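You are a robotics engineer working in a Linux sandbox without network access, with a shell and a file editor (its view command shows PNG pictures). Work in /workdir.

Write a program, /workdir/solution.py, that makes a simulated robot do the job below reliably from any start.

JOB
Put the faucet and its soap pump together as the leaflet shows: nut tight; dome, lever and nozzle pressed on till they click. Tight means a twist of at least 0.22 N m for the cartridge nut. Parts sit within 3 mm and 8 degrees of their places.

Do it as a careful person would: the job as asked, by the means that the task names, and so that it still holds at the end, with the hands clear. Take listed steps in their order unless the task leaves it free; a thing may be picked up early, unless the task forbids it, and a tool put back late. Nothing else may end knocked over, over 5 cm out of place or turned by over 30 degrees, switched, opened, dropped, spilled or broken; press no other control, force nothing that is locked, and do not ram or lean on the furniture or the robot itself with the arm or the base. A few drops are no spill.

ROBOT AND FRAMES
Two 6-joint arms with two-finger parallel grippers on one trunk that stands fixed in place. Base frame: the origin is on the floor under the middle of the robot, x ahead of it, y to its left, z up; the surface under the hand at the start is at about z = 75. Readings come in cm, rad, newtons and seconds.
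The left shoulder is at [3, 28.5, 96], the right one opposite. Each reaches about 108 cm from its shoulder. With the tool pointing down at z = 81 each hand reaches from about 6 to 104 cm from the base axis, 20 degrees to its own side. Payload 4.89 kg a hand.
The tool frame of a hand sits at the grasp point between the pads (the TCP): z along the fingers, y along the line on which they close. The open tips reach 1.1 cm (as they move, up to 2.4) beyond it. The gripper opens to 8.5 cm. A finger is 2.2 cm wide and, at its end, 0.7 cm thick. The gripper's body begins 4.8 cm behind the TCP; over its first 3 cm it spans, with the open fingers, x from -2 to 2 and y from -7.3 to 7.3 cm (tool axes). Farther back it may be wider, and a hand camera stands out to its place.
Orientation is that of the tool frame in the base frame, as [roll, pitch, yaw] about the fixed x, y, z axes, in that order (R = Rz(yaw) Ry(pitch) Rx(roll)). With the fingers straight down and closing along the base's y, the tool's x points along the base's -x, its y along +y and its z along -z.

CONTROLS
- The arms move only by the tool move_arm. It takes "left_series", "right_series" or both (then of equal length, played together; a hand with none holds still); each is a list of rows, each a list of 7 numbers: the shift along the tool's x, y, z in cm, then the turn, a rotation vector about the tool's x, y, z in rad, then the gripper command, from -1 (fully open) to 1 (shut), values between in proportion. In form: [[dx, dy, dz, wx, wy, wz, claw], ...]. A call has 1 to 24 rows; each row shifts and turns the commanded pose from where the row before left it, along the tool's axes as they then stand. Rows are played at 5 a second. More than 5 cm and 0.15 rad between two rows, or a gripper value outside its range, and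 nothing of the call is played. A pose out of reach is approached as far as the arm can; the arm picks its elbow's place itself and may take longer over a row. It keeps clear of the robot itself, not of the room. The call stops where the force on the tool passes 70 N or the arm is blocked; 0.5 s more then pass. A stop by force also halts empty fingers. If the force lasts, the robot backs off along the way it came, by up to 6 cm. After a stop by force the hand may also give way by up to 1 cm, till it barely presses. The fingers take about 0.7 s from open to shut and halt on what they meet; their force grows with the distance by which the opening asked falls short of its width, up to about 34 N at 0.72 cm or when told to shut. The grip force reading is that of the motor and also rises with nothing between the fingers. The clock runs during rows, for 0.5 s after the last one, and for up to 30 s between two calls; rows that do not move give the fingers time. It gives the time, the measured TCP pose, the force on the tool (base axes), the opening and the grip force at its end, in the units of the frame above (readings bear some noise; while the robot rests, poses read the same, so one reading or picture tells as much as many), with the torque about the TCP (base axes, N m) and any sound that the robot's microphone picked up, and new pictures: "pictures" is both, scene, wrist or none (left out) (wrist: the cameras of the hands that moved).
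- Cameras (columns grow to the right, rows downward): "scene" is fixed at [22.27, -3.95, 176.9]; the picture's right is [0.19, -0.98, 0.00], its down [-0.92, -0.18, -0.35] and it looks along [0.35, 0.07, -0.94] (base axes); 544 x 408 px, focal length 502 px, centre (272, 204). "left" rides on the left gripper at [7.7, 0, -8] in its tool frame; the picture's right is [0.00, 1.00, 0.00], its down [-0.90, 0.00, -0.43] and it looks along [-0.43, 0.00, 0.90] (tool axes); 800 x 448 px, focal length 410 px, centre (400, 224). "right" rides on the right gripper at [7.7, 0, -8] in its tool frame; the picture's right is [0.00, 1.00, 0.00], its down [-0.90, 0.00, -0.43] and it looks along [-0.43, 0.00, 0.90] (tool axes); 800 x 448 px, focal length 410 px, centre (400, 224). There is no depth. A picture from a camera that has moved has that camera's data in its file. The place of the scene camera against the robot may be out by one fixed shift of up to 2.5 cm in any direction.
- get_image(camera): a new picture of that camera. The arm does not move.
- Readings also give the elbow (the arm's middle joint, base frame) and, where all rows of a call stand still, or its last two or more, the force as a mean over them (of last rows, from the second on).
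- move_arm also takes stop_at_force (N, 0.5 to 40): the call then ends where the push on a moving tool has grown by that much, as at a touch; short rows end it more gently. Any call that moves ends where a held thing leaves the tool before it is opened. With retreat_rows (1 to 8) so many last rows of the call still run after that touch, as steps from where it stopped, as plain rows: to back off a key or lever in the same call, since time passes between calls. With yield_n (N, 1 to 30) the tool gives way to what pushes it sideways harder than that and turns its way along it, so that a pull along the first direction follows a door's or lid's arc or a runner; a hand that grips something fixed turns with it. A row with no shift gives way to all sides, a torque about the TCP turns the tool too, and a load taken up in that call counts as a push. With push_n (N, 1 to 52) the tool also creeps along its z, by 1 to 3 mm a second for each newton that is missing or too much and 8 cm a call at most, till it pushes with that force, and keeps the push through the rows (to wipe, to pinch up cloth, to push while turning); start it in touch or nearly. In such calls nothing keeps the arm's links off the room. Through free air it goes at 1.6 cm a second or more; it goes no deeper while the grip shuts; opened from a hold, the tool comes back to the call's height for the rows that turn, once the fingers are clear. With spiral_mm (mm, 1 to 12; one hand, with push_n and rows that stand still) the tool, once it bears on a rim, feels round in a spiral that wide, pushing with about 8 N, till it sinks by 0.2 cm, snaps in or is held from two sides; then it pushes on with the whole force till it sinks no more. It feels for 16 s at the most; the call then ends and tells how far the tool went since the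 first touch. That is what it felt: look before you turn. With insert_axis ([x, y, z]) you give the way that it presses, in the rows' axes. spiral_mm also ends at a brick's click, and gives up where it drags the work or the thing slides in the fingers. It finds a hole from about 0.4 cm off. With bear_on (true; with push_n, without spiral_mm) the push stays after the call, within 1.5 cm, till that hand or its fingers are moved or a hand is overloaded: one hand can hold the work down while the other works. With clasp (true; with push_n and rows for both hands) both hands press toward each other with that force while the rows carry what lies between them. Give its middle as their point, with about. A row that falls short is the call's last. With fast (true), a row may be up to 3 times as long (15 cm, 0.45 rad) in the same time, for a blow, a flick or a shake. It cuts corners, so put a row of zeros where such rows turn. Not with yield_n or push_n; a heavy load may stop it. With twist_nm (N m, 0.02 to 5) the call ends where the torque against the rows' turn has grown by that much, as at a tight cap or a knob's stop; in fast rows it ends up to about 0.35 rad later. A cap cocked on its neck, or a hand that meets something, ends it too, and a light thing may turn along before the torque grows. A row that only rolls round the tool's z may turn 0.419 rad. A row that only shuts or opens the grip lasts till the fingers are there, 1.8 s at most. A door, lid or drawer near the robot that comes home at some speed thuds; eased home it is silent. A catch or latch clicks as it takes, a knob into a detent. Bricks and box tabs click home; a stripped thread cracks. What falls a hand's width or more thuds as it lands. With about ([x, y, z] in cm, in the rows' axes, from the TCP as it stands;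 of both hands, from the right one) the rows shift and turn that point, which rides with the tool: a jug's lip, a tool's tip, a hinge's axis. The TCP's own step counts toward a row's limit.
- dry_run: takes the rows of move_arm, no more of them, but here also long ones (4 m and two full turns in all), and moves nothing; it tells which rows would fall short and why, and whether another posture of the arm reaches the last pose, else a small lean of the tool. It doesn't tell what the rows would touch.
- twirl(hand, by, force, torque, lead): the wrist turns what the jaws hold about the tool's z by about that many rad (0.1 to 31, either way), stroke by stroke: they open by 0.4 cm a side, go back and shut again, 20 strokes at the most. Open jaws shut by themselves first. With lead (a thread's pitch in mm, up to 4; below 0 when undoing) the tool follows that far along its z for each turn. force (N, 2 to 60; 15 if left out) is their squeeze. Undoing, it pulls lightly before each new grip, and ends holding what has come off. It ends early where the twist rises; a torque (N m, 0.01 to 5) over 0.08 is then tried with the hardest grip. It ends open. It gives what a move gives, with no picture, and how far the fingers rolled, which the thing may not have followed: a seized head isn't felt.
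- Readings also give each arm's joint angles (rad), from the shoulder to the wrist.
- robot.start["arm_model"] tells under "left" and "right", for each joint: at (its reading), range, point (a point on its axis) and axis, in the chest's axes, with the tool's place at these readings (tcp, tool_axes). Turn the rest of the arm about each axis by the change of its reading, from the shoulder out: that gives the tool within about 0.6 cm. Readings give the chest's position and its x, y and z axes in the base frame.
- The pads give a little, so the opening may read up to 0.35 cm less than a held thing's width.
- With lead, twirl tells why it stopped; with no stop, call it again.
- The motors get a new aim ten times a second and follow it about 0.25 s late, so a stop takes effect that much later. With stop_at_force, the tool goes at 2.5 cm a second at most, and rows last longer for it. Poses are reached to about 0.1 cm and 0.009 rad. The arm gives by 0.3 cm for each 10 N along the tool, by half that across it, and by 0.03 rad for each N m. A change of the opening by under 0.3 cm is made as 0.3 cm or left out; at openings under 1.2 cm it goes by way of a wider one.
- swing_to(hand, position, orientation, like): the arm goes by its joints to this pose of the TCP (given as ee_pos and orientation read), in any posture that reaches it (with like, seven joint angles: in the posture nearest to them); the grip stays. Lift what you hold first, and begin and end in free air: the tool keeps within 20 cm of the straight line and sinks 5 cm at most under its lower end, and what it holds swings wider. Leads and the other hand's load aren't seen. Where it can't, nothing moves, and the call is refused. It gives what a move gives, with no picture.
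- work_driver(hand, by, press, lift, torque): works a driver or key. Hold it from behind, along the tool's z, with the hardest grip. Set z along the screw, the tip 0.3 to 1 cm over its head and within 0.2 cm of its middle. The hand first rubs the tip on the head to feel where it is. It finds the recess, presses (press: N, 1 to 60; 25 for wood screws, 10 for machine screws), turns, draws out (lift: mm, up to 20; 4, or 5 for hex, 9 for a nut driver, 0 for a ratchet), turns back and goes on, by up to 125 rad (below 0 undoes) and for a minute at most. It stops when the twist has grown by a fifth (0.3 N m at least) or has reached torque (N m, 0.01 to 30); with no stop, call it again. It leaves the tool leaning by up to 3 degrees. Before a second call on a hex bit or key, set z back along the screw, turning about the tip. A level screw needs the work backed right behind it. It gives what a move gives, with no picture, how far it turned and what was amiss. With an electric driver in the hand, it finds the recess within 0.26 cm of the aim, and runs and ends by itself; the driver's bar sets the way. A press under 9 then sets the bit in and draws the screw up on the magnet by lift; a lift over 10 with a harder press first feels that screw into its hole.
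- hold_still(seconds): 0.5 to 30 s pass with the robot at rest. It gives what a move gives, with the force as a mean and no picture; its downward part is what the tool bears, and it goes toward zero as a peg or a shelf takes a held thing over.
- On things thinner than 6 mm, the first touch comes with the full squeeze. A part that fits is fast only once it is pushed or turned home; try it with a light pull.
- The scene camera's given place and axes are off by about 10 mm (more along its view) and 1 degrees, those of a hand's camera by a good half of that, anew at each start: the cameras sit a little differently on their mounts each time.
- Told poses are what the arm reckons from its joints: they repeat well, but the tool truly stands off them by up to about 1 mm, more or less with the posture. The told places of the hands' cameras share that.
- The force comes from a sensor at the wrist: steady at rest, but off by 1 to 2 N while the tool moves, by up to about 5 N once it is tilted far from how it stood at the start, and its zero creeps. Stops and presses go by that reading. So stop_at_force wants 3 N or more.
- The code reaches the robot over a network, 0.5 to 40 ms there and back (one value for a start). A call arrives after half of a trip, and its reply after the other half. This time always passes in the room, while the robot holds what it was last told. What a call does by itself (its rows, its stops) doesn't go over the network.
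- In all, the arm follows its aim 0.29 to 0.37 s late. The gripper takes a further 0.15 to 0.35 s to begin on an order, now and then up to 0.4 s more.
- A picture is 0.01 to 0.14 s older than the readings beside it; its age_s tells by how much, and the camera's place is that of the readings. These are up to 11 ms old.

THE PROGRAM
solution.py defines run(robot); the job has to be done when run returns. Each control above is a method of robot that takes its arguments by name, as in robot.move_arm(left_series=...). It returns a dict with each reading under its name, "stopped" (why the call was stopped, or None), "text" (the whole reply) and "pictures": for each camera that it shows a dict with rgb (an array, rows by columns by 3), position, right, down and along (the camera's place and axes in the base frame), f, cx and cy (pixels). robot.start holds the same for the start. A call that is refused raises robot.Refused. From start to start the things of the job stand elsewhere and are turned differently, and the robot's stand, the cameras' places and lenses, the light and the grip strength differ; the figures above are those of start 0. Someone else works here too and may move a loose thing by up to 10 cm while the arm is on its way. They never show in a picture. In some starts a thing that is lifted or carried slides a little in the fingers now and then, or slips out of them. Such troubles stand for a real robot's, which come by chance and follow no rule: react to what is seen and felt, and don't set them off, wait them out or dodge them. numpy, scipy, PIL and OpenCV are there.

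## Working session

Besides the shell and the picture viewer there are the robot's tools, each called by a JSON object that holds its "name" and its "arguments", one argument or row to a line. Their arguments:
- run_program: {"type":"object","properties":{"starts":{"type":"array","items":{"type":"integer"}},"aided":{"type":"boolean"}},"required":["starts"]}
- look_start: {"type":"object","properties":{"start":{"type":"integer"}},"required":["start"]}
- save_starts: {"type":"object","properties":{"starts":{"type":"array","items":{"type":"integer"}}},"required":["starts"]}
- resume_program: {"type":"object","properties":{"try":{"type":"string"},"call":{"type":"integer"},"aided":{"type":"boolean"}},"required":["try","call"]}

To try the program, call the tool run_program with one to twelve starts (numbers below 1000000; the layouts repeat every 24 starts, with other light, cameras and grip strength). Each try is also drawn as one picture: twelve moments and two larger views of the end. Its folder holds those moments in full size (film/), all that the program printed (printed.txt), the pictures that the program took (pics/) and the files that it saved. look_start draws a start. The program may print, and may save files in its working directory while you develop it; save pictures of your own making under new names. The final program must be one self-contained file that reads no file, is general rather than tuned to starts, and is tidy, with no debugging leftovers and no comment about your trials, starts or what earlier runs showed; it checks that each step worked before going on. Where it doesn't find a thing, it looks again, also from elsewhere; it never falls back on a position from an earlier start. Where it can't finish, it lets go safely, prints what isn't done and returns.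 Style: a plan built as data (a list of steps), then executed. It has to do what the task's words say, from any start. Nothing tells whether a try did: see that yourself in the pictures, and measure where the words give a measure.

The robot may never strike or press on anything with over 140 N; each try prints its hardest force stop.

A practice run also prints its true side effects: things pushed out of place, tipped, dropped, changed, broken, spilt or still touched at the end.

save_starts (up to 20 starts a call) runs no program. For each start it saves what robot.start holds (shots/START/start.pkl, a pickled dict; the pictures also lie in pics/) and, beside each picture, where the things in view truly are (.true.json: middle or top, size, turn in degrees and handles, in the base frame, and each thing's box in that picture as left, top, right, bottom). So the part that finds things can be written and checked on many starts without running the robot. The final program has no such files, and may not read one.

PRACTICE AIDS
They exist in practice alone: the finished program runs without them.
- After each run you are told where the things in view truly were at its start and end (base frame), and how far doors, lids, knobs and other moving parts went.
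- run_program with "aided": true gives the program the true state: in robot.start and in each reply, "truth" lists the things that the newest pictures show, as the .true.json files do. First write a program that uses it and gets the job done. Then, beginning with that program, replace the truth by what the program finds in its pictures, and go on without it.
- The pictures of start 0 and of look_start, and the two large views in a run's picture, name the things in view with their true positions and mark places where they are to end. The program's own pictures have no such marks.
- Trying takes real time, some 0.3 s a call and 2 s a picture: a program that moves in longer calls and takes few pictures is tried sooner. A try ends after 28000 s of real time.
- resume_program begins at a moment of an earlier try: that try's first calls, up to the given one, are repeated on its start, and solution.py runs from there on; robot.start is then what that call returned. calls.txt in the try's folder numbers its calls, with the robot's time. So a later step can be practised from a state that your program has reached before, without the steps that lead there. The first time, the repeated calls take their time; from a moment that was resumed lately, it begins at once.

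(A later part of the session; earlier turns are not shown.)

```bash
cd /workdir && cat dev/p6_planner.py dev/p7_scout.py
```

```text
# ------------------------------------------------------------------------------------- planning

APPROACH = 7.0
SPINS = np.arange(-12, 12) * np.pi / 12
STEEPEST = 1.0          # how far the fingers may slant from the vertical


@dataclass(eq=False)
class Grasp:
    """One way to take a thing and to bring it to a goal."""
    arm: Arm
    thing: Thing
    kind: Kind
    grip: Grip
    hold: np.ndarray        # the tool's pose in the thing's frame
    opening: float
    goals: Callable         # for a hold and its width, the pairs of cost and pose that would do, cheapest first
    fitting: bool           # whether the goals are the thing's place in the assembly
    cost: float
    goal: np.ndarray = None
    slide: np.ndarray = None


def any_of(*poses):
    """Goals that are equally good, however the thing is held."""
    return lambda hold, width: [(0.0, pose) for pose in poses]


def cheapest(*options):
    return min(options, key=lambda option: option[0])


def crowding(clearance):
    return 3 * np.exp(min((0.2 - clearance) / 0.25, 6))


def hand_at(tool, opening):
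    return carry(tool, hand_skin(round(opening, 1)))


def above_table(tool, opening):
    """The tool pose raised as far as it takes to keep the hand off the table."""
    return shift(z=max(0, TABLE + 0.12 - hand_at(tool, opening)[:, 2].min())) @ tool


def fits_around(shape, hold, grip, opening):
    """Whether the hand gets round the shape and its pads close on nothing but the grip."""
    skin = carry(inverse(hold), shape.skin)
    return (fingers(round(grip.width, 1)).distance(skin).min() > -0.12
            and fingers(round(opening, 1)).distance(skin).min() > 0.15
            and shape.distance(hand_at(hold, opening)).min() > 0.15)


def holds(thing, kind, fitting):
    """The ways to put the pads on the thing, each with the cost of being awkward."""
    for rank, grip in enumerate(kind.grips[:1] if fitting else kind.grips):
        frame = thing.pose @ grip.frame
        spins = SPINS[::24 // grip.sides] if grip.sides else SPINS + heading(frame[2]) * (norm(frame[2, :2]) > 0.3)
        for spin, pitch in itertools.product(spins, SPINS[abs(SPINS) < (kind.slant if fitting else 4)]):
            tool = frame @ turn(Z, spin) @ DOWN @ turn(Y, pitch) @ shift(z=grip.reach - tip_reach(grip.width))
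            slant = lean(tool @ DOWN)
            if slant > STEEPEST:
                continue
            raised = above_table(tool, grip.width)
            rise, hold = raised[2, 3] - tool[2, 3], inverse(thing.pose) @ raised
            cost = 1.5 * slant + 6 * max(0, slant - 0.8) + 3 * rise + 0.5 * rank
            if fitting:
                cost += 4 * abs(pitch) + kind.keyed * 1.2 * (1 - hold[0, 0])
            for spare, narrow in ((1.4, 0), (0.7, 1.5)):
                if rise < min(grip.reach + 0.05, 0.7) and above_table(raised, grip.width + spare)[2, 3] < raised[2, 3] + 0.1:
                    yield cost + narrow, grip, hold, grip.width + spare


def attitude_to_set_down(kind, hold, opening):
    """The cost and pose of the best way to let a part go on the table so that it ends as upright as may be."""
    shape, axis, hand = kind.shape, hold[:3, 2], hand_at(hold, opening)
    best = 25.0, shape.lying(axis, TABLE + max(0, (hand @ axis).max() - (shape.skin @ axis).max() + 0.1))
    for rest in ways_to_lie(kind):
        if not kind.keyed:
            rest = carry(turn(Z, heading(axis)), rest)
        toward = rotvec(turn_onto(rest, axis))
        for tip in np.arange(0, min(norm(toward), 0.85) + 1e-6, 0.14):
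            down, beyond = (carry(turn(toward / (norm(toward) + 1e-9), angle), rest) for angle in (tip, tip + 0.15))
            if tip and angle_between(shape.settled(beyond), rest) > 0.3:
                break
            slant, fall = angle_between(down, axis), max(0, (hand @ down).max() - (shape.skin @ down).max() + 0.1)
            if slant < STEEPEST and fall < 0.6:
                cost = 5 * angle_between(rest, -Z) + 3 * tip + 1.5 * slant + 6 * max(0, slant - 0.8) + 3 * fall
                best = cheapest(best, (cost, shape.lying(down, TABLE + fall)))
    return best


class Planner:
    def __init__(self, bench, arms):
        self.bench, self.arms = bench, arms
        self.tried = []         # the tool poses of earlier grasps; a new try differs from them

    def arm_clearance(self, arm, tool):
        """How far the arm's links stay from everything."""
        points, radii = arm.links(tool)
        gaps = [points[:, 2] - TABLE, self.bench.clutter.query(points, distance_upper_bound=10)[0]]
        gaps += [thing.distance(points) for thing in self.bench.others()
                 if norm(points - thing.middle).min() < thing.shape.reach + 10]
        return (np.min(gaps, axis=0) - radii).min()

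    def clutter_gap(self, points):
        low = points[points[:, 2] < TABLE + 14]
        return self.bench.clutter.query(low, distance_upper_bound=3.4)[0].min(initial=3.4) - 0.4

    def is_free(self, arm, tool):
        hand = hand_at(tool, arm.opening)
        return (arm.reaches(tool) and self.arm_clearance(arm, tool) > 2
                and min(gap(hand, self.bench.others()), self.clutter_gap(hand)) > 2)

    def hand_cost(self, tool, opening, others):
        """How crowded it is for the hand at the pose and on its way down to there."""
        poses = [shift(z=up) @ tool @ shift(z=-back) for back, up in ((0, 0), (2.5, 0), (5, 0), (APPROACH, 0), (APPROACH, 5))]
        points = np.vstack([hand_at(pose, opening) for pose in poses])
        return crowding(gap(points, others, 2)) + min(crowding(self.clutter_gap(points)), 8)

    def reach_cost(self, arm, tool):
        poses = tool, tool @ shift(z=-APPROACH)
        if not all(map(arm.reaches, poses)):
            return np.inf
        roll = abs(arm.roll(tool))
        return (crowding(min(self.arm_clearance(arm, pose) for pose in poses) - 1.5)
                + 0.1 * roll + 2 * max(0, roll - 2.5) + 0.02 * norm(tool[:2, 3] - arm.base[:2]))

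    def hidden_cost(self, thing, tool):
        """How much of the thing is hidden from the hand's camera on the way in."""
        skin, cost = thin(thing.skin, 30), 0.0
        for back, weight in ((APPROACH, 3), (0, 1.5)):
            eye = (tool @ shift(z=-back) @ CAMERA_MOUNT)[:3, 3]
            cost += weight * np.mean(np.any([other.hides(skin, eye) for other in self.bench.around(thing)], axis=0))
        return cost

    def place(self, grasp, start, bar):
        """The cost and pose of the grasp's best goal below the bar, for a tool that comes from start."""
        arm, best, others = grasp.arm, (bar, None), self.bench.others(grasp.thing)
        for cost, goal in itertools.islice(grasp.goals(grasp.hold, grasp.grip.width), 150):
            if cost + 1.5 >= best[0]:
                break
            tool = goal @ grasp.hold
            cost += self.reach_cost(arm, tool) + 0.2 * abs(arm.roll(tool) - arm.roll(start))
            if cost < best[0]:
                cost += self.hand_cost(tool @ shift(z=-1.0), grasp.grip.width + 0.8, others)
                best = cheapest(best, (cost, goal))
        return best

    def upright_hand(self, spot, opening, thing):
        """The arm and the tool pose that come down best on a spot over the thing."""
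        tools = [spot @ turn(Z, spin) @ DOWN for spin in SPINS]
        others = self.bench.others(thing)
        return min(itertools.product(self.arms, tools), key=lambda way: self.reach_cost(*way) + self.hidden_cost(thing, way[1])
                   + self.hand_cost(way[1], opening, others) + 0.02 * pose_gap(way[0].pose, way[1]))

    def exits(self, thing):
        """The sideways shifts after which the thing lifts clear, as (cost, shift, way), cheapest first."""
        others, skin = self.bench.others(thing), thing.skin
        snug = min(gap(skin, others, 1), 0.25)
        found = []
        for length, angle in [(0, 0), *itertools.product((0.7, 1.5, 2.5, 4, 6), SPINS[::2])]:
            if found and 0.4 * length > found[0][0] + 1:
                break
            slide = length * turn(Z, angle)[:3, 0]
            way = [slide * share + 0.3 * Z for share in (0.3, 0.6, 1) if length] + [slide + z * Z for z in range(1, 14)]
            clearance = gap(np.vstack([skin + offset for offset in way]), others, 2) + 0.25 - snug
            found = sorted([*found, (0.4 * length + crowding(clearance), slide, way)], key=lambda option: option[0])
        return found

    def way_out(self, grasp, exits):
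        """The cost and the sideways shift of the best exit for hand and thing together."""
        others, hand = self.bench.others(grasp.thing), hand_at(grasp.thing.pose @ grasp.hold, grasp.grip.width)
        best = np.inf, np.zeros(3)
        for cost, slide, way in exits:
            if cost >= best[0]:
                break
            cost += crowding(gap(np.vstack([hand + offset for offset in way[::2]]), others, 2) + 0.3)
            best = cheapest(best, (cost, slide))
        return best

    def choose(self, things, kind, goals, fitting=False, lifting=True):
        """The cheapest way to take one of the things and bring it to one of the goals, or None."""
        best, bar = None, 60
        exits = {thing: self.exits(thing) if lifting else [(0, np.zeros(3), [np.zeros(3)])] for thing in things}
        options = [(cost + exits[thing][0][0], *option, thing) for thing in things for cost, *option in holds(thing, kind, fitting)]
        for least, grip, hold, opening, thing in sorted(options, key=lambda option: option[0]):
            tool = thing.pose @ hold
            if least + 2.5 >= bar or not fits_around(thing.shape, hold, grip, opening):
                continue
            goal_cost = next(iter(goals(hold, grip.width)), (np.inf,))[0] + 1.5
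            reach = {arm: least + self.reach_cost(arm, tool) for arm in self.arms if least + goal_cost + 1 < bar}
            if min(reach.values(), default=np.inf) + goal_cost >= bar:
                continue
            crowd = self.hand_cost(tool, opening, self.bench.others(thing)) + self.hidden_cost(thing, tool)
            crowd += 1.5 * sum(pose_gap(tool, earlier) < 6 for earlier in self.tried)
            for arm in self.arms:
                grasp = Grasp(arm, thing, kind, grip, hold, opening, goals, fitting, reach[arm] + crowd)
                cost, grasp.goal = self.place(grasp, tool, bar - grasp.cost)
                if grasp.goal is not None:
                    extra, grasp.slide = self.way_out(grasp, exits[thing])
                    grasp.cost += cost + extra - exits[thing][0][0]
                    if grasp.cost < bar:
                        best, bar = grasp, grasp.cost
        return best

    def resting_places(self, thing, kind, keep_clear=()):
        """Goals on the bare bench, near the thing and with room for the hand all round."""
        bench = self.bench
        taken = cKDTree(np.vstack([other.skin[:, :2] for other in (*bench.others(thing), *keep_clear)]
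                                  + [bench.clutter.data[:, :2]]))
        spots = np.array([spot[:2] for spot in bench.ground()[::6, ::6].reshape(-1, 3) if bench.holds(spot, 7)])
        rooms = taken.query(spots)[0]
        costs = 0.06 * norm(spots - thing.middle[:2]) + 0.5 * np.maximum(0, min(kind.shape.reach + 5, 11) - rooms)
        ranked = [(costs[i], spots[i]) for i in np.argsort(costs) if rooms[i] > 4.5][:40]

        def goals(hold, width):
            cost, attitude = attitude_to_set_down(kind, hold, width)
            attitude = shift(*-carry(attitude, kind.shape.middle)[:2]) @ attitude
            for (extra, spot), yaw in itertools.product(ranked, SPINS[::2]):
                goal = shift(*spot) @ turn(Z, yaw) @ attitude
                skin = carry(goal, thin(kind.shape.skin, 40))
                if taken.query(skin[:, :2])[0].min() > 2.5 and all(bench.holds(point, 3) for point in skin[::5]):
                    yield cost + extra, goal
        return goals

    def terrain(self, margin):
        """A function that tells by how much some points have to rise to pass over everything."""
        def cells(points):
            return tuple(np.clip(np.rint(2 * points[:, :2] + (0, 200)).astype(int), 0, (279, 399)).T)

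        tops = np.vstack([self.bench.clutter.data, *(thing.skin for thing in self.bench.others())])
        heights = np.full((280, 400), TABLE, np.float32)
        np.maximum.at(heights, cells(tops), tops[:, 2])
        heights = cv2.dilate(heights, cv2.getStructuringElement(cv2.MORPH_ELLIPSE, (2 * round(2 * margin) + 1,) * 2))
        return lambda points: (heights[cells(points)] + margin - points[:, 2]).max()

    def route(self, arm, goal, step):
        """Waypoints to the goal that pass over everything; a part is carried as low as that allows."""
        lack = self.terrain(1.5 if arm.load else 3.0)
        body = hand_skin(round(max(arm.opening, (1 - arm.claw) * FULL_OPENING / 2), 1))
        poses = [arm.pose, *arm.way(goal, step=step)]
        heights = np.array([pose[2, 3] for pose in poses])
        if arm.load:
            body = np.vstack([body, arm.load.skin])
            heights[1:-1] = heights.min()

        def at(pose, height):
            return arm.reined(shift(z=height - pose[2, 3]) @ pose)

        def passing_height(pose, height):
            while height < 128:
                short = lack(carry(at(pose, height), body))
                if short < 0.05 and self.arm_clearance(arm, at(pose, height)) > 1:
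                    return height
                height += short if short >= 0.05 else 1.0
            raise Trouble(f"there is no clear way for the {arm.name} arm")

        for spread in (3, 1):
            heights = ndimage.maximum_filter1d(list(map(passing_height, poses, heights)), spread)
            heights = np.minimum(np.maximum.accumulate(heights), np.maximum.accumulate(heights[::-1])[::-1])
        return [*map(at, poses, heights), goal]


# -------------------------------------------------------------------------------- looking around

LIKELY, CERTAIN = 0.45, 0.58


class Scout:
    """Moves the hands about and finds out where things are."""

    def __init__(self, robot):
        self.arms = [Arm(robot, "right"), Arm(robot, "left")]
        self.bench = self.planner = None
        self.views = []

    def travel(self, arm, goal):
        if self.planner:
            step = 1.4 if arm.load else 3.5
            arm.follow(*self.planner.route(arm, goal, step), step=step)
        else:
            arm.follow(arm.at_height(max(106, arm.height)), goal)

    def park(self, arm):
        home = camera_above((50, arm.side * 42, TABLE), 46, arm.side * np.pi / 2)
        if not arm.is_at(home, 1):
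            self.travel(arm, home)

    def move(self, arm, goal):
        self.park(self.arms[arm is self.arms[0]])
        self.travel(arm, goal)

    def look_from(self, arm, pose):
        self.move(arm, pose)
        return arm.look()

    def look_down(self, arm, spot):
        """Looks from high above the spot, or from as near to it as the arm reaches."""
        return self.look_from(arm, arm.reined(camera_above((*spot[:2], TABLE), 43, arm.side * np.pi / 2)))

    def sweep(self, arm):
        """Looks at the deck from three sides, and down on this arm's half of the bench."""
        deck, views = self.bench.deck.pose, []
        middle = carry(deck, (0, 4, 0))
        for side in (-1.1, 0, 1.1):
            poses = (camera_above(middle, 33 / np.cos(slant), heading(middle - arm.base) + side * share, slant)
                     for share, slant in ((1, 0.445), (0.8, 0.55), (0.6, 0.65), (0.4, 0.75)))
            views += [self.look_from(arm, pose) for pose in itertools.islice(filter(arm.reaches, poses), 1)]
        spots = sorted((carry(deck, (x, y, 0)) for x in (-12, 12) for y in (-22, -2, 18, 38)),
                       key=lambda spot: arm.side * round(spot[1], -1))
        return views + [self.look_down(arm, spot) for spot in spots[4:]]

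    def close_views(self, spot):
        """Looks at the spot from above and from two sides, with the hand that comes closest."""
        def viewpoints(arm):
            found = []
            for side, slant in ((-1.6, 0.5), (0, 0.1), (1.6, 0.5)):
                poses = (arm.reined(camera_above(spot, distance, heading(spot - arm.base) + share * side, slant))
                         for distance in (27, 32, 38) for share in (1, 0.6, 1.4))
                found += itertools.islice((pose for pose in poses if self.planner.is_free(arm, pose)), 1)
            return found

        options = {arm: viewpoints(arm) for arm in sorted(self.arms, key=lambda arm: norm(arm.pose[:3, 3] - spot))}
        arm = max(options, key=lambda arm: round(sum(20 / norm(pose[:3, 3] - spot) for pose in options[arm])))
        return [self.look_from(arm, pose) for pose in options[arm]] or [self.look_down(arm, spot)]

    def find_deck(self):
        right, left = self.arms
        for arm, spot in ((right, (66, -3)), (right, (60, -28)), (left, (60, 25)), (right, (82, -3)), (right, (45, -3))):
            view = self.look_down(arm, spot)
            atlas = Atlas([view], np.subtract(spot, (28, 22)), np.add(spot, (28, 22)))
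            deck = best_of(fit(place, [view], [1, 1, 1, 0.02, 0.02, 0.1], (6, 5, *FINE[:4]))
                           for place in atlas.search(DECK, [shift(z=DECK_TOP)], all_yaws(DECK), 3))
            if deck.score > 0.52:
                self.bench, self.views = Bench(Thing(DECK, level(deck.pose, DECK_TOP))), [view]
                return
        raise Trouble("the deck was not found")

    def calibrate(self, arm, widths):
        """Finds the deck's place and the camera's true seat on the hand together."""
        deck = self.bench.deck
        views = [view for view in self.views if view.camera is arm.camera and view.holds(view.project(deck.middle), 60)]
        deck = fit(deck, views, [1, 1, 0.03, 0.002, 0.002, 0.1], widths, camera=arm.camera)
        if deck.score < 0.5:
            arm.camera = Camera()
            raise Trouble(f"the {arm.name} camera could not be calibrated")
        self.bench.deck = Thing(DECK, level(deck.pose, DECK_TOP))

    def survey(self, _step):
        self.planner = None
        self.find_deck()
        bench = self.bench
        for arm in self.arms:
            self.views += self.sweep(arm)
            self.calibrate(arm, (14, 12, 10, 8, 6, 5, *FINE))
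        bench.find_leaflet(self.views)
        bench.find_outline(self.views)
        self.planner = Planner(bench, self.arms)
        for arm in self.arms[::-1]:
            over = carry(bench.deck.pose, (0, 0, 14))
            self.views += [self.look_from(arm, arm.reined(shift(*over) @ turn(Z, heading(over - arm.base) + side) @ DOWN))
                           for side in (-0.8, 0.8)]
            self.calibrate(arm, (6, 5, *FINE))
        bench.find_standing(LOOSE, self.views, *bench.area())
        self.find_missing(self.views, *bench.area())
        bench.find_clutter(self.views)

    def examine(self, kind, spot, hints=()):
        """The likeliest pose of a part near the spot, seen from close by; hints are poses to try as well."""
        bench, views = self.bench, self.close_views(spot)
        hinted = [bench.refit(Thing(kind.shape, pose), kind, views, kind.slack) for pose in hints
                  if norm((carry(pose, kind.shape.middle) - spot)[:2]) < 6]
        found = [Thing(kind.shape, shift(*spot)), *hinted]
        for leaning in (False, True):
            if best_of(found).score < (CERTAIN if leaning else 0.7):
                found += bench.find_fallen(kind, views, spot - 5, spot + 5, leaning)
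        return max(found, key=lambda thing: thing.score + 0.08 * (thing in hinted))

    def search(self, kind, views, low, high, hints=()):
        """Examines the few places where the views may show a part; returns the best find."""
        bench = self.bench
        places = bench.find_fallen(kind, views, low, high)
        places += [bench.refit(Thing(kind.shape, pose), kind, views, kind.slack) for pose in hints]
        best = Thing(kind.shape, np.eye(4))
        for _ in range(3):
            if places and best.score < CERTAIN:
                spot = best_of(places).middle
                best = best_of([best, self.examine(kind, spot, hints)])
                places = [place for place in places if norm((place.middle - spot)[:2]) > 4]
        return best

    def find_missing(self, views, low, high, hints=None, enough=LIKELY):
        """Looks for all that is unaccounted for; hints holds, by kind, poses to try as well."""
        bench = self.bench
        bench.find_standing([kind for kind in bench.missing() if not kind.grips], views, low, high)
        for kind in bench.missing():
            if kind.grips:
                thing = self.search(kind, views, low, high, (hints or {}).get(kind, ()))
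                if thing.score > enough:
                    bench.loose[thing] = kind

    def look_around(self, spot, hints):
        """Takes stock again of what lies near the spot."""
        views = [self.look_down(self.arms[int(spot[1] > 0)], spot + offset) for offset in (-9 * X, 9 * X)]
        for known in self.bench.fitted_as(spout):
            seen = self.bench.swivelled(known, views)
            if seen.score > LIKELY:
                self.bench.update(known, seen)
        self.bench.forget_vanished(views)
        self.find_missing(views, spot - 20, spot + 20, hints)

    def look_everywhere(self, hints, enough):
        views = [view for arm in self.arms for view in self.sweep(arm)]
        self.bench.forget_vanished(views)
        self.find_missing(views, *self.bench.area(), hints, enough)
```

```bash
cd /workdir && cat dev/p1_geom.py dev/p2_models.py
```

```text
"""Assembles the kitchen faucet and its soap pump as the leaflet shows.

Lengths are in cm, angles in rad; a pose is a 4 x 4 matrix in the base frame. Parts are found and
measured by matching the edges of simple solid models against pictures of the hand cameras.
"""
import contextlib
import copy
import functools
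import itertools
from dataclasses import dataclass, field
from typing import Callable

import cv2
import numpy as np
from scipy import ndimage
from scipy.spatial import ConvexHull, cKDTree
from scipy.spatial.transform import Rotation

# ------------------------------------------------------------------------------------ geometry

X, Y, Z = np.eye(3)
TABLE = 75.0


def shift(x=0.0, y=0.0, z=0.0):
    pose = np.eye(4)
    pose[:3, 3] = x, y, z
    return pose


def turn(axis, angle=1.0):
    pose = np.eye(4)
    pose[:3, :3] = cv2.Rodrigues(np.asarray(axis, float) * angle)[0]
    return pose


def inverse(pose):
    out = np.eye(4)
    out[:3, :3] = pose[:3, :3].T
    out[:3, 3] = -pose[:3, :3].T @ pose[:3, 3]
    return out


def carry(pose, points):
    return np.asarray(points, float) @ pose[:3, :3].T + pose[:3, 3]


def rotvec(pose):
    return Rotation.from_matrix(pose[:3, :3]).as_rotvec()


def from_twist(twist):
    return shift(*twist[:3]) @ turn(twist[3:])


def to_twist(pose):
    return np.r_[pose[:3, 3], rotvec(pose)]


def norm(vectors):
    return np.sqrt(np.sum(np.square(vectors), axis=-1))


def wrap(angle):
    return (angle + np.pi) % (2 * np.pi) - np.pi


def heading(vector):
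    return np.arctan2(vector[1], vector[0])


def lean(pose):
    """The angle between a pose's z axis and the vertical."""
    return np.arccos(np.clip(pose[2, 2], -1, 1))


def turn_onto(start, end):
    """The shortest turn that takes one direction onto another."""
    axis = np.cross(start, end)
    if norm(axis) < 1e-9:
        return np.eye(4) if np.dot(start, end) > 0 else turn(X if abs(start[0]) < 0.9 else Y, np.pi)
    return turn(axis / norm(axis), np.arctan2(norm(axis), np.dot(start, end)))


def angle_between(a, b):
    return np.arccos(np.clip(np.dot(a, b), -1, 1))


def all_directions(count):
    """Unit vectors spread evenly over the sphere."""
    z = 1 - (2 * np.arange(count) + 1) / count
    angle = np.pi * (3 - np.sqrt(5)) * np.arange(count)
    return np.c_[np.sqrt(1 - z * z) * np.cos(angle), np.sqrt(1 - z * z) * np.sin(angle), z]


def line_samples(a, b, step):
    count = max(1, int(norm(b - a) / step + 0.5))
    share = (np.arange(count)[:, None] + 0.5) / count
    return a + share * (b - a), np.tile((b - a) / norm(b - a), (count, 1))


def circle_samples(radius, z, step):
    count = max(8, int(2 * np.pi * radius / step))
    angle = np.arange(count) * 2 * np.pi / count
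    cos, sin = np.cos(angle), np.sin(angle)
    return np.c_[radius * cos, radius * sin, np.full(count, z)], np.c_[-sin, cos, np.zeros(count)]


class Round:
    """A cylinder, cone or tube about the z axis of its frame; rims names the ends that show an edge."""

    def __init__(self, low, high, radius, top_radius=None, bore=0.0, frame=None, rims="lh", tint=None):
        self.low, self.high, self.radius, self.bore = low, high, radius, bore
        self.top_radius = radius if top_radius is None else top_radius
        self.slope = (self.top_radius - radius) / (high - low)
        self.frame = np.eye(4) if frame is None else frame
        self.unframe = inverse(self.frame)
        self.rims, self.tint = rims, tint

    def distance(self, points):
        p = carry(self.unframe, points)
        r, z = np.hypot(p[..., 0], p[..., 1]), p[..., 2]
        side = (r - self.radius - self.slope * (np.clip(z, self.low, self.high) - self.low)) / np.hypot(1, self.slope)
        if self.bore:
            side = np.maximum(side, self.bore - r)
        end = np.maximum(self.low - z, z - self.high)
        return np.where((side > 0) & (end > 0), np.hypot(side, end), np.maximum(side, end))

    def edges(self, eye, step):
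        """Runs of (points, directions) that may show as edges from the eye."""
        runs = []
        for end, z, radius in (("l", self.low, self.radius), ("h", self.high, self.top_radius)):
            if end in self.rims:
                runs += [circle_samples(r, z, step) for r in (radius, self.bore) if r]
        ex, ey, ez = carry(self.unframe, eye)
        cosine = (self.radius + self.slope * (ez - self.low)) / max(np.hypot(ex, ey), 1e-9)
        if abs(cosine) < 1:
            for angle in np.arctan2(ey, ex) + np.array([1, -1]) * np.arccos(cosine):
                out = np.array([np.cos(angle), np.sin(angle), 0])
                runs.append(line_samples(out * self.radius + Z * self.low, out * self.top_radius + Z * self.high, step))
        return [(carry(self.frame, p), d @ self.frame[:3, :3].T) for p, d in runs]

    def skin(self, step):
        levels = np.linspace(self.low, self.high, 2 + int((self.high - self.low) / step))
        rings = [circle_samples(self.radius + self.slope * (z - self.low), z, step)[0] for z in levels]
        return carry(self.frame, np.vstack(rings))


class Block:
    """A box with the given spans along the axes of its frame."""

    def __init__(self, xs, ys, zs, frame=None, tint=None):
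        self.spans = np.array([xs, ys, zs], float)
        self.middle, self.half = self.spans.mean(1), abs(self.spans[:, 1] - self.spans[:, 0]) / 2
        self.frame = np.eye(4) if frame is None else frame
        self.unframe = inverse(self.frame)
        self.tint = tint

    def distance(self, points):
        q = abs(carry(self.unframe, points) - self.middle) - self.half
        most = np.maximum(np.maximum(q[..., 0], q[..., 1]), q[..., 2])
        return np.where(most > 0, norm(np.maximum(q, 0)), most)

    def edges(self, eye, step):
        runs = []
        for axis, signs in itertools.product(range(3), itertools.product((-1, 1), repeat=2)):
            a, b = (self.middle + self.half * np.insert(signs, axis, end) for end in (-1, 1))
            runs.append(line_samples(a, b, step))
        return [(carry(self.frame, p), d @ self.frame[:3, :3].T) for p, d in runs]

    def skin(self, step):
        ticks = [np.linspace(a, b, 2 + int(abs(b - a) / step)) for a, b in self.spans]
        grid = np.stack(np.meshgrid(*ticks), -1).reshape(-1, 3)
        return carry(self.frame, grid[(abs(grid - self.middle) > self.half - 1e-6).any(1)])


def pipe(path, radius, tint=None):
    """Round pieces along a bent path."""
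    path = np.array(path, float)
    return [Round(0, norm(b - a), radius, frame=shift(*a) @ turn_onto(Z, (b - a) / norm(b - a)),
                  rims="h" if i == len(path) - 2 else "", tint=tint)
            for i, (a, b) in enumerate(zip(path, path[1:]))]


class Shape:
    """A rigid thing made of solids, in its own frame."""

    def __init__(self, solids, marks=(), step=0.25):
        self.solids, self.marks, self.step = list(solids), list(marks), step
        self.skin = np.vstack([solid.skin(max(0.4, step)) for solid in self.solids])
        self.middle = (self.skin.min(0) + self.skin.max(0)) / 2
        self.reach = norm(self.skin - self.middle).max()

    def distance(self, points):
        return np.min([solid.distance(points) for solid in self.solids], axis=0)

    def hides(self, points, eye):
        """Which points lie behind the shape for the eye (all in the shape's frame)."""
        rays = eye - points
        rays /= norm(rays)[:, None]
        nearest = np.sum((self.middle - points) * rays, axis=1)
        spare = self.reach ** 2 - np.sum((points + nearest[:, None] * rays - self.middle) ** 2, axis=1)
        chord = np.sqrt(np.maximum(spare, 0))
        travel, end = np.maximum(nearest - chord, 0.1), np.minimum(nearest + chord, norm(eye - points))
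        hidden = np.zeros(len(points), bool)
        live = np.flatnonzero(travel < end)
        while len(live):
            gap = self.distance(points[live] + travel[live, None] * rays[live])
            hidden[live[gap < -0.015]] = True
            travel[live] += np.maximum(gap, 0.15 + 0.1 * np.minimum(travel[live], 2))
            live = live[(gap >= -0.015) & (travel[live] < end[live])]
        return hidden

    def edges(self, eye, step=None):
        """Points and directions of the edges that the eye sees."""
        runs = [run for solid in self.solids + self.marks for run in solid.edges(eye, step or self.step)]
        points, directions = (np.vstack(column) for column in zip(*runs))
        seen = ~self.hides(points, eye)
        return points[seen], directions[seen]

    def lying(self, down, height):
        """The pose in which the shape lies on a surface with one of its directions pointing down."""
        return shift(z=height + (self.skin @ down).max()) @ turn_onto(down, -Z)

    def hull(self):
        """The corners of the convex hull, from the centre of mass."""
        grid = np.mgrid[tuple(map(slice, self.skin.min(0), self.skin.max(0), [0.15] * 3))].reshape(3, -1).T
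        return self.skin[ConvexHull(self.skin).vertices] - grid[self.distance(grid) < 0].mean(0)

    def settled(self, down):
        """The direction that points down once the shape, let go on a surface, has toppled to rest."""
        nudges = all_directions(60)
        for stride in (0.12, 0.04):
            for _ in range(40):
                near = down + stride * nudges
                near /= norm(near)[:, None]
                heights = (self.hull @ near.T).max(0)
                if heights.min() > (self.hull @ down).max() - 0.03 * stride:
                    break
                down = near[np.argmin(heights)]
        return down


# -------------------------------------------------------------------------------------- models
# Each part has its origin under the middle of its round body, z up as assembled and x to the front.

BRASS, BLUE, PLAIN, WOOD, BENCH = range(5)
DECK_TOP = TABLE + 7.0
PUMP_SEAT = 11.0
SPOUT_SEAT = shift(z=1.62)
NOZZLE_SEAT = shift(0, PUMP_SEAT, 2.65)
FULL_OPENING = 8.53


def disc(radius, z, x=0.0, y=0.0):
    return Round(z - 0.01, z, radius, frame=shift(x, y), rims="h")


DECK = Shape([Block((-5.42, 5.42), (-6.45, 14.87), (-2.55, 0), tint=PLAIN),
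              Round(0, 0.58, 2.89, tint=PLAIN),
              Round(0.58, 4.6, 1.95, rims="", tint=BRASS),
              Round(4.6, 8.2, 1.95, bore=1.6, rims="h", tint=BRASS),
              Round(0, 1.18, 1.98, bore=1.0, frame=shift(y=PUMP_SEAT), tint=PLAIN)], step=0.35)
DECK_FEET = Shape([Block((-5, 5), (-6.0, -3.9), (-7, -2.5)), Block((-5, 5), (12.4, 14.5), (-7, -2.5)),
                   Block((-1, 1), (-8.1, -6.0), (-7, -6.6)), Block((-1, 1), (14.5, 16.6), (-7, -6.6))], step=1.0)
RING = Shape([Round(0, 0.8, 2.57, bore=2.07, tint=PLAIN)])
SPOUT_PATH = [(2.2, 0, 1.72), (14.3, 0, 6.8), (15.2, 0, 6.85), (15.8, 0, 6.3), (16.0, 0, 5.3), (16.0, 0, 3.6)]
SPOUT = Shape([Round(0, 4.5, 2.57, bore=2.1, tint=PLAIN)] + pipe(SPOUT_PATH, 0.97, PLAIN), step=0.3)
CARTRIDGE = Shape([Round(0, 3.6, 1.47, tint=BLUE), Round(3.6, 4.95, 1.1, tint=BLUE),
                   Block((-0.48, 0.48), (-0.48, 0.48), (4.95, 6.48), tint=BRASS),
                   Block((1.3, 1.83), (-0.27, 0.27), (0.8, 3.1), tint=PLAIN)], step=0.15)
NUT = Shape([Round(0, 1.45, 2.42, bore=2.05, rims="l", tint=BRASS),
             Round(1.45, 1.8, 2.42, bore=1.15, rims="h", tint=BRASS)])
DOME = Shape([Round(0, 1.83, 2.84, bore=2.5, tint=PLAIN), Round(1.83, 2.35, 2.84, 2.6, bore=2.0, rims="", tint=PLAIN),
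              Round(2.35, 2.7, 2.6, 1.95, bore=1.17, rims="", tint=PLAIN)], marks=[disc(1.17, 2.7)])
LEVER = Shape([Round(0, 1.55, 1.87, tint=PLAIN), Round(1.55, 2.37, 1.9, rims="h", tint=PLAIN),
               Round(2.37, 2.7, 1.9, 1.6, rims="h", tint=PLAIN),
               Block((1.5, 8.15), (-0.65, 0.65), (-0.25, 0.15), frame=shift(z=2.05) @ turn(Y, -0.21), tint=PLAIN)],
              marks=[disc(0.25, 2.7, 0.6, 0.4), disc(0.25, 2.7, 0.6, -0.4)], step=0.2)
PUMP = Shape([Round(0, 3.0, 0.7, tint=PLAIN), Round(3.0, 4.36, 1.3, tint=PLAIN), Round(4.36, 5.84, 0.45, tint=PLAIN)],
             step=0.15)
NOZZLE = Shape([Round(0, 1.4, 1.23, tint=PLAIN), Round(1.4, 2.25, 1.27, rims="", tint=PLAIN),
                Round(2.25, 2.4, 1.27, 1.11, rims="h", tint=PLAIN)]
               + pipe([(1.1, 0, 1.85), (5.05, 0, 1.85), (5.6, 0, 1.25)], 0.26, PLAIN), step=0.15)
SPOUT_REST = Shape([Block((-11, 11), (-4, 4), (0, 1.2), tint=WOOD),
                    Round(1.2, 3.2, 1.87, frame=shift(-7.05), tint=WOOD),
                    Block((7.6, 10.15), (-1.38, 1.38), (1.2, 4.9), tint=WOOD)], step=0.5)
PUMP_BLOCK = Shape([Block((-2.5, 2.5), (-2.5, 2.5), (0, 2), tint=WOOD)], marks=[disc(0.85, 2.01)], step=0.35)
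LEAFLET = Shape([Block((-0.4, 0), (-21, 21), (0, 30.4), frame=turn(Y, -0.52), tint=PLAIN)], step=1.0)
LEAFLET_FOOT = Shape([Block((-0.4, 0), (-21, 21), (0, 6), frame=turn(Y, -0.52), tint=PLAIN)], step=1.0)
LEAFLET_STAND = Shape([Block((-3.5, 0), (-21, 21), (0, 30.4), frame=turn(Y, -0.52)),
                       Block((-19.3, -6.5), (-21, 21), (0, 11)), Block((-18, -12.5), (-21, 21), (11, 22))], step=1.5)


def tip_reach(opening):
    """How far the fingertips stand beyond the TCP."""
    return np.sqrt(5.75 ** 2 - (opening / 2 - 0.55) ** 2) - 3.3


def finger_solids(opening):
    inner, tip = opening / 2, tip_reach(opening)
    return [Block((-half, half), (side * inner, side * (inner + thick)), (tip - back, tip - front))
            for side in (-1, 1)
            for half, thick, back, front in ((1.1, 0.75, 3.8, 0), (0.8, 1.45, 4, 0.9), (1.5, 2.7, 6.2, 3.8))]


@functools.lru_cache(maxsize=None)
def fingers(opening):
    return Shape(finger_solids(opening), step=2.0)


@functools.lru_cache(maxsize=None)
def hand_skin(opening):
    """Points on the outside of the gripper, its camera and its mount, in the tool frame."""
    span = max(6.4, opening / 2 + 3)
    body = [Block((-2, 2), (-span, span), (-9.7, -4.8)), Round(-19, -9.5, 3.9),
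            Block((-4.9, -2), (-1.7, 1.7), (-11.5, -7.6)), Block((4, 9.4), (-2.2, 2.2), (-12, -7.3))]
    return np.vstack([solid.skin(0.75) for solid in finger_solids(opening)] + [solid.skin(1.6) for solid in body])


@dataclass(frozen=True, eq=False)
class Grip:
    """A stretch of a part, along the z axis of the frame, that the pads may close on."""
    frame: np.ndarray
    width: float
    reach: float            # how far the fingertips go beyond the frame's origin
    sides: int = 0          # how many flats it has, one facing the frame's y axis; 0 if it is round


@dataclass(frozen=True, eq=False)
class Kind:
    """A kind of loose thing. It is fitted by its first grip; the others serve to move and right it."""
    name: str
    shape: Shape
    keyed: bool = False     # whether it has a front
    grips: tuple = ()
    slant: float = 0.53     # how far the fingers may slant against its axis while it is fitted
    rests: tuple = (shift(z=TABLE),)
    slack: tuple = (0.5, 0.5, 0.08, 0.01, 0.01, 0.2)


SPOUT_RESTS = (*(shift(z=TABLE + z) @ turn(Y, dip) for dip, z in ((0, 1.2), (0.18, 0.45), (0.26, 0.66), (0.33, 2.0))),
               *(shift(z=TABLE + 2.5) @ turn(Y, 0.085) @ turn(X, roll) for roll in (np.pi / 2, -np.pi / 2)))
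TUBE = shift(*SPOUT_PATH[0]) @ turn(Y, 1.173)
HANDLE = shift(z=2.0) @ turn(Y, np.pi / 2 - 0.21)

spout_rest = Kind("spout rest", SPOUT_REST, keyed=True)
pump_block = Kind("pump block", PUMP_BLOCK, keyed=True)
spout = Kind("spout", SPOUT, True,
             (Grip(shift(z=2.9), 5.15, 1.6, 12), *(Grip(TUBE @ shift(z=along), 1.95, 0.8) for along in (3.8, 6.5, 9.5))),
             rests=SPOUT_RESTS, slack=(0.7, 0.7, 0.5, 0.1, 0.1, 0.1))
nut = Kind("cartridge nut", NUT, False, (Grip(shift(z=0.9), 4.85, 0.58),), slant=0.1)
cartridge = Kind("cartridge", CARTRIDGE, True,
                 (Grip(shift(z=4.3), 2.2, 0.45), Grip(shift(z=2.4), 2.95, 0.6), Grip(shift(z=4.65), 2.2, 0.3)), slant=0.3)
ring = Kind("bearing ring", RING, False, (Grip(shift(z=0.4), 5.15, 0.26),))
dome = Kind("dome", DOME, False, (Grip(shift(z=1.1), 5.7, 0.7),))
lever = Kind("lever", LEVER, True, (Grip(shift(z=1.3), 3.8, 0.8), Grip(HANDLE @ shift(z=3.9), 1.3, 0.5, 2),
                                    Grip(HANDLE @ shift(z=3.9) @ turn(Z, np.pi / 2), 0.4, 0.5, 2)))
pump = Kind("soap pump", PUMP, False, (Grip(shift(z=3.7), 2.6, 0.45),), slant=1.06)
nozzle = Kind("nozzle", NOZZLE, True,
              (Grip(shift(z=1.2), 2.55, 0.8), Grip(shift(2.9, 0, 1.85) @ turn(Y, np.pi / 2), 0.52, 0.45)))
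LOOSE = (spout_rest, pump_block, spout, nut, cartridge, ring, ring, dome, lever, pump, nozzle)


@functools.lru_cache(maxsize=None)
def ways_to_lie(kind, leaning=False):
    """The directions of a part that may point down after a fall: on a bare surface, or propped on something."""
    ways = []
    for down in (-Z, Z, *all_directions(300)):
        down = down if leaning else kind.shape.settled(down)
        if not kind.keyed:
            down = np.array([norm(down[:2]), 0, -abs(down[2]) if kind is ring else down[2]])
        if all(angle_between(down, way) > (0.3 if kind.keyed else 0.15) for way in ways):
            ways.append(down)
    return ways
```

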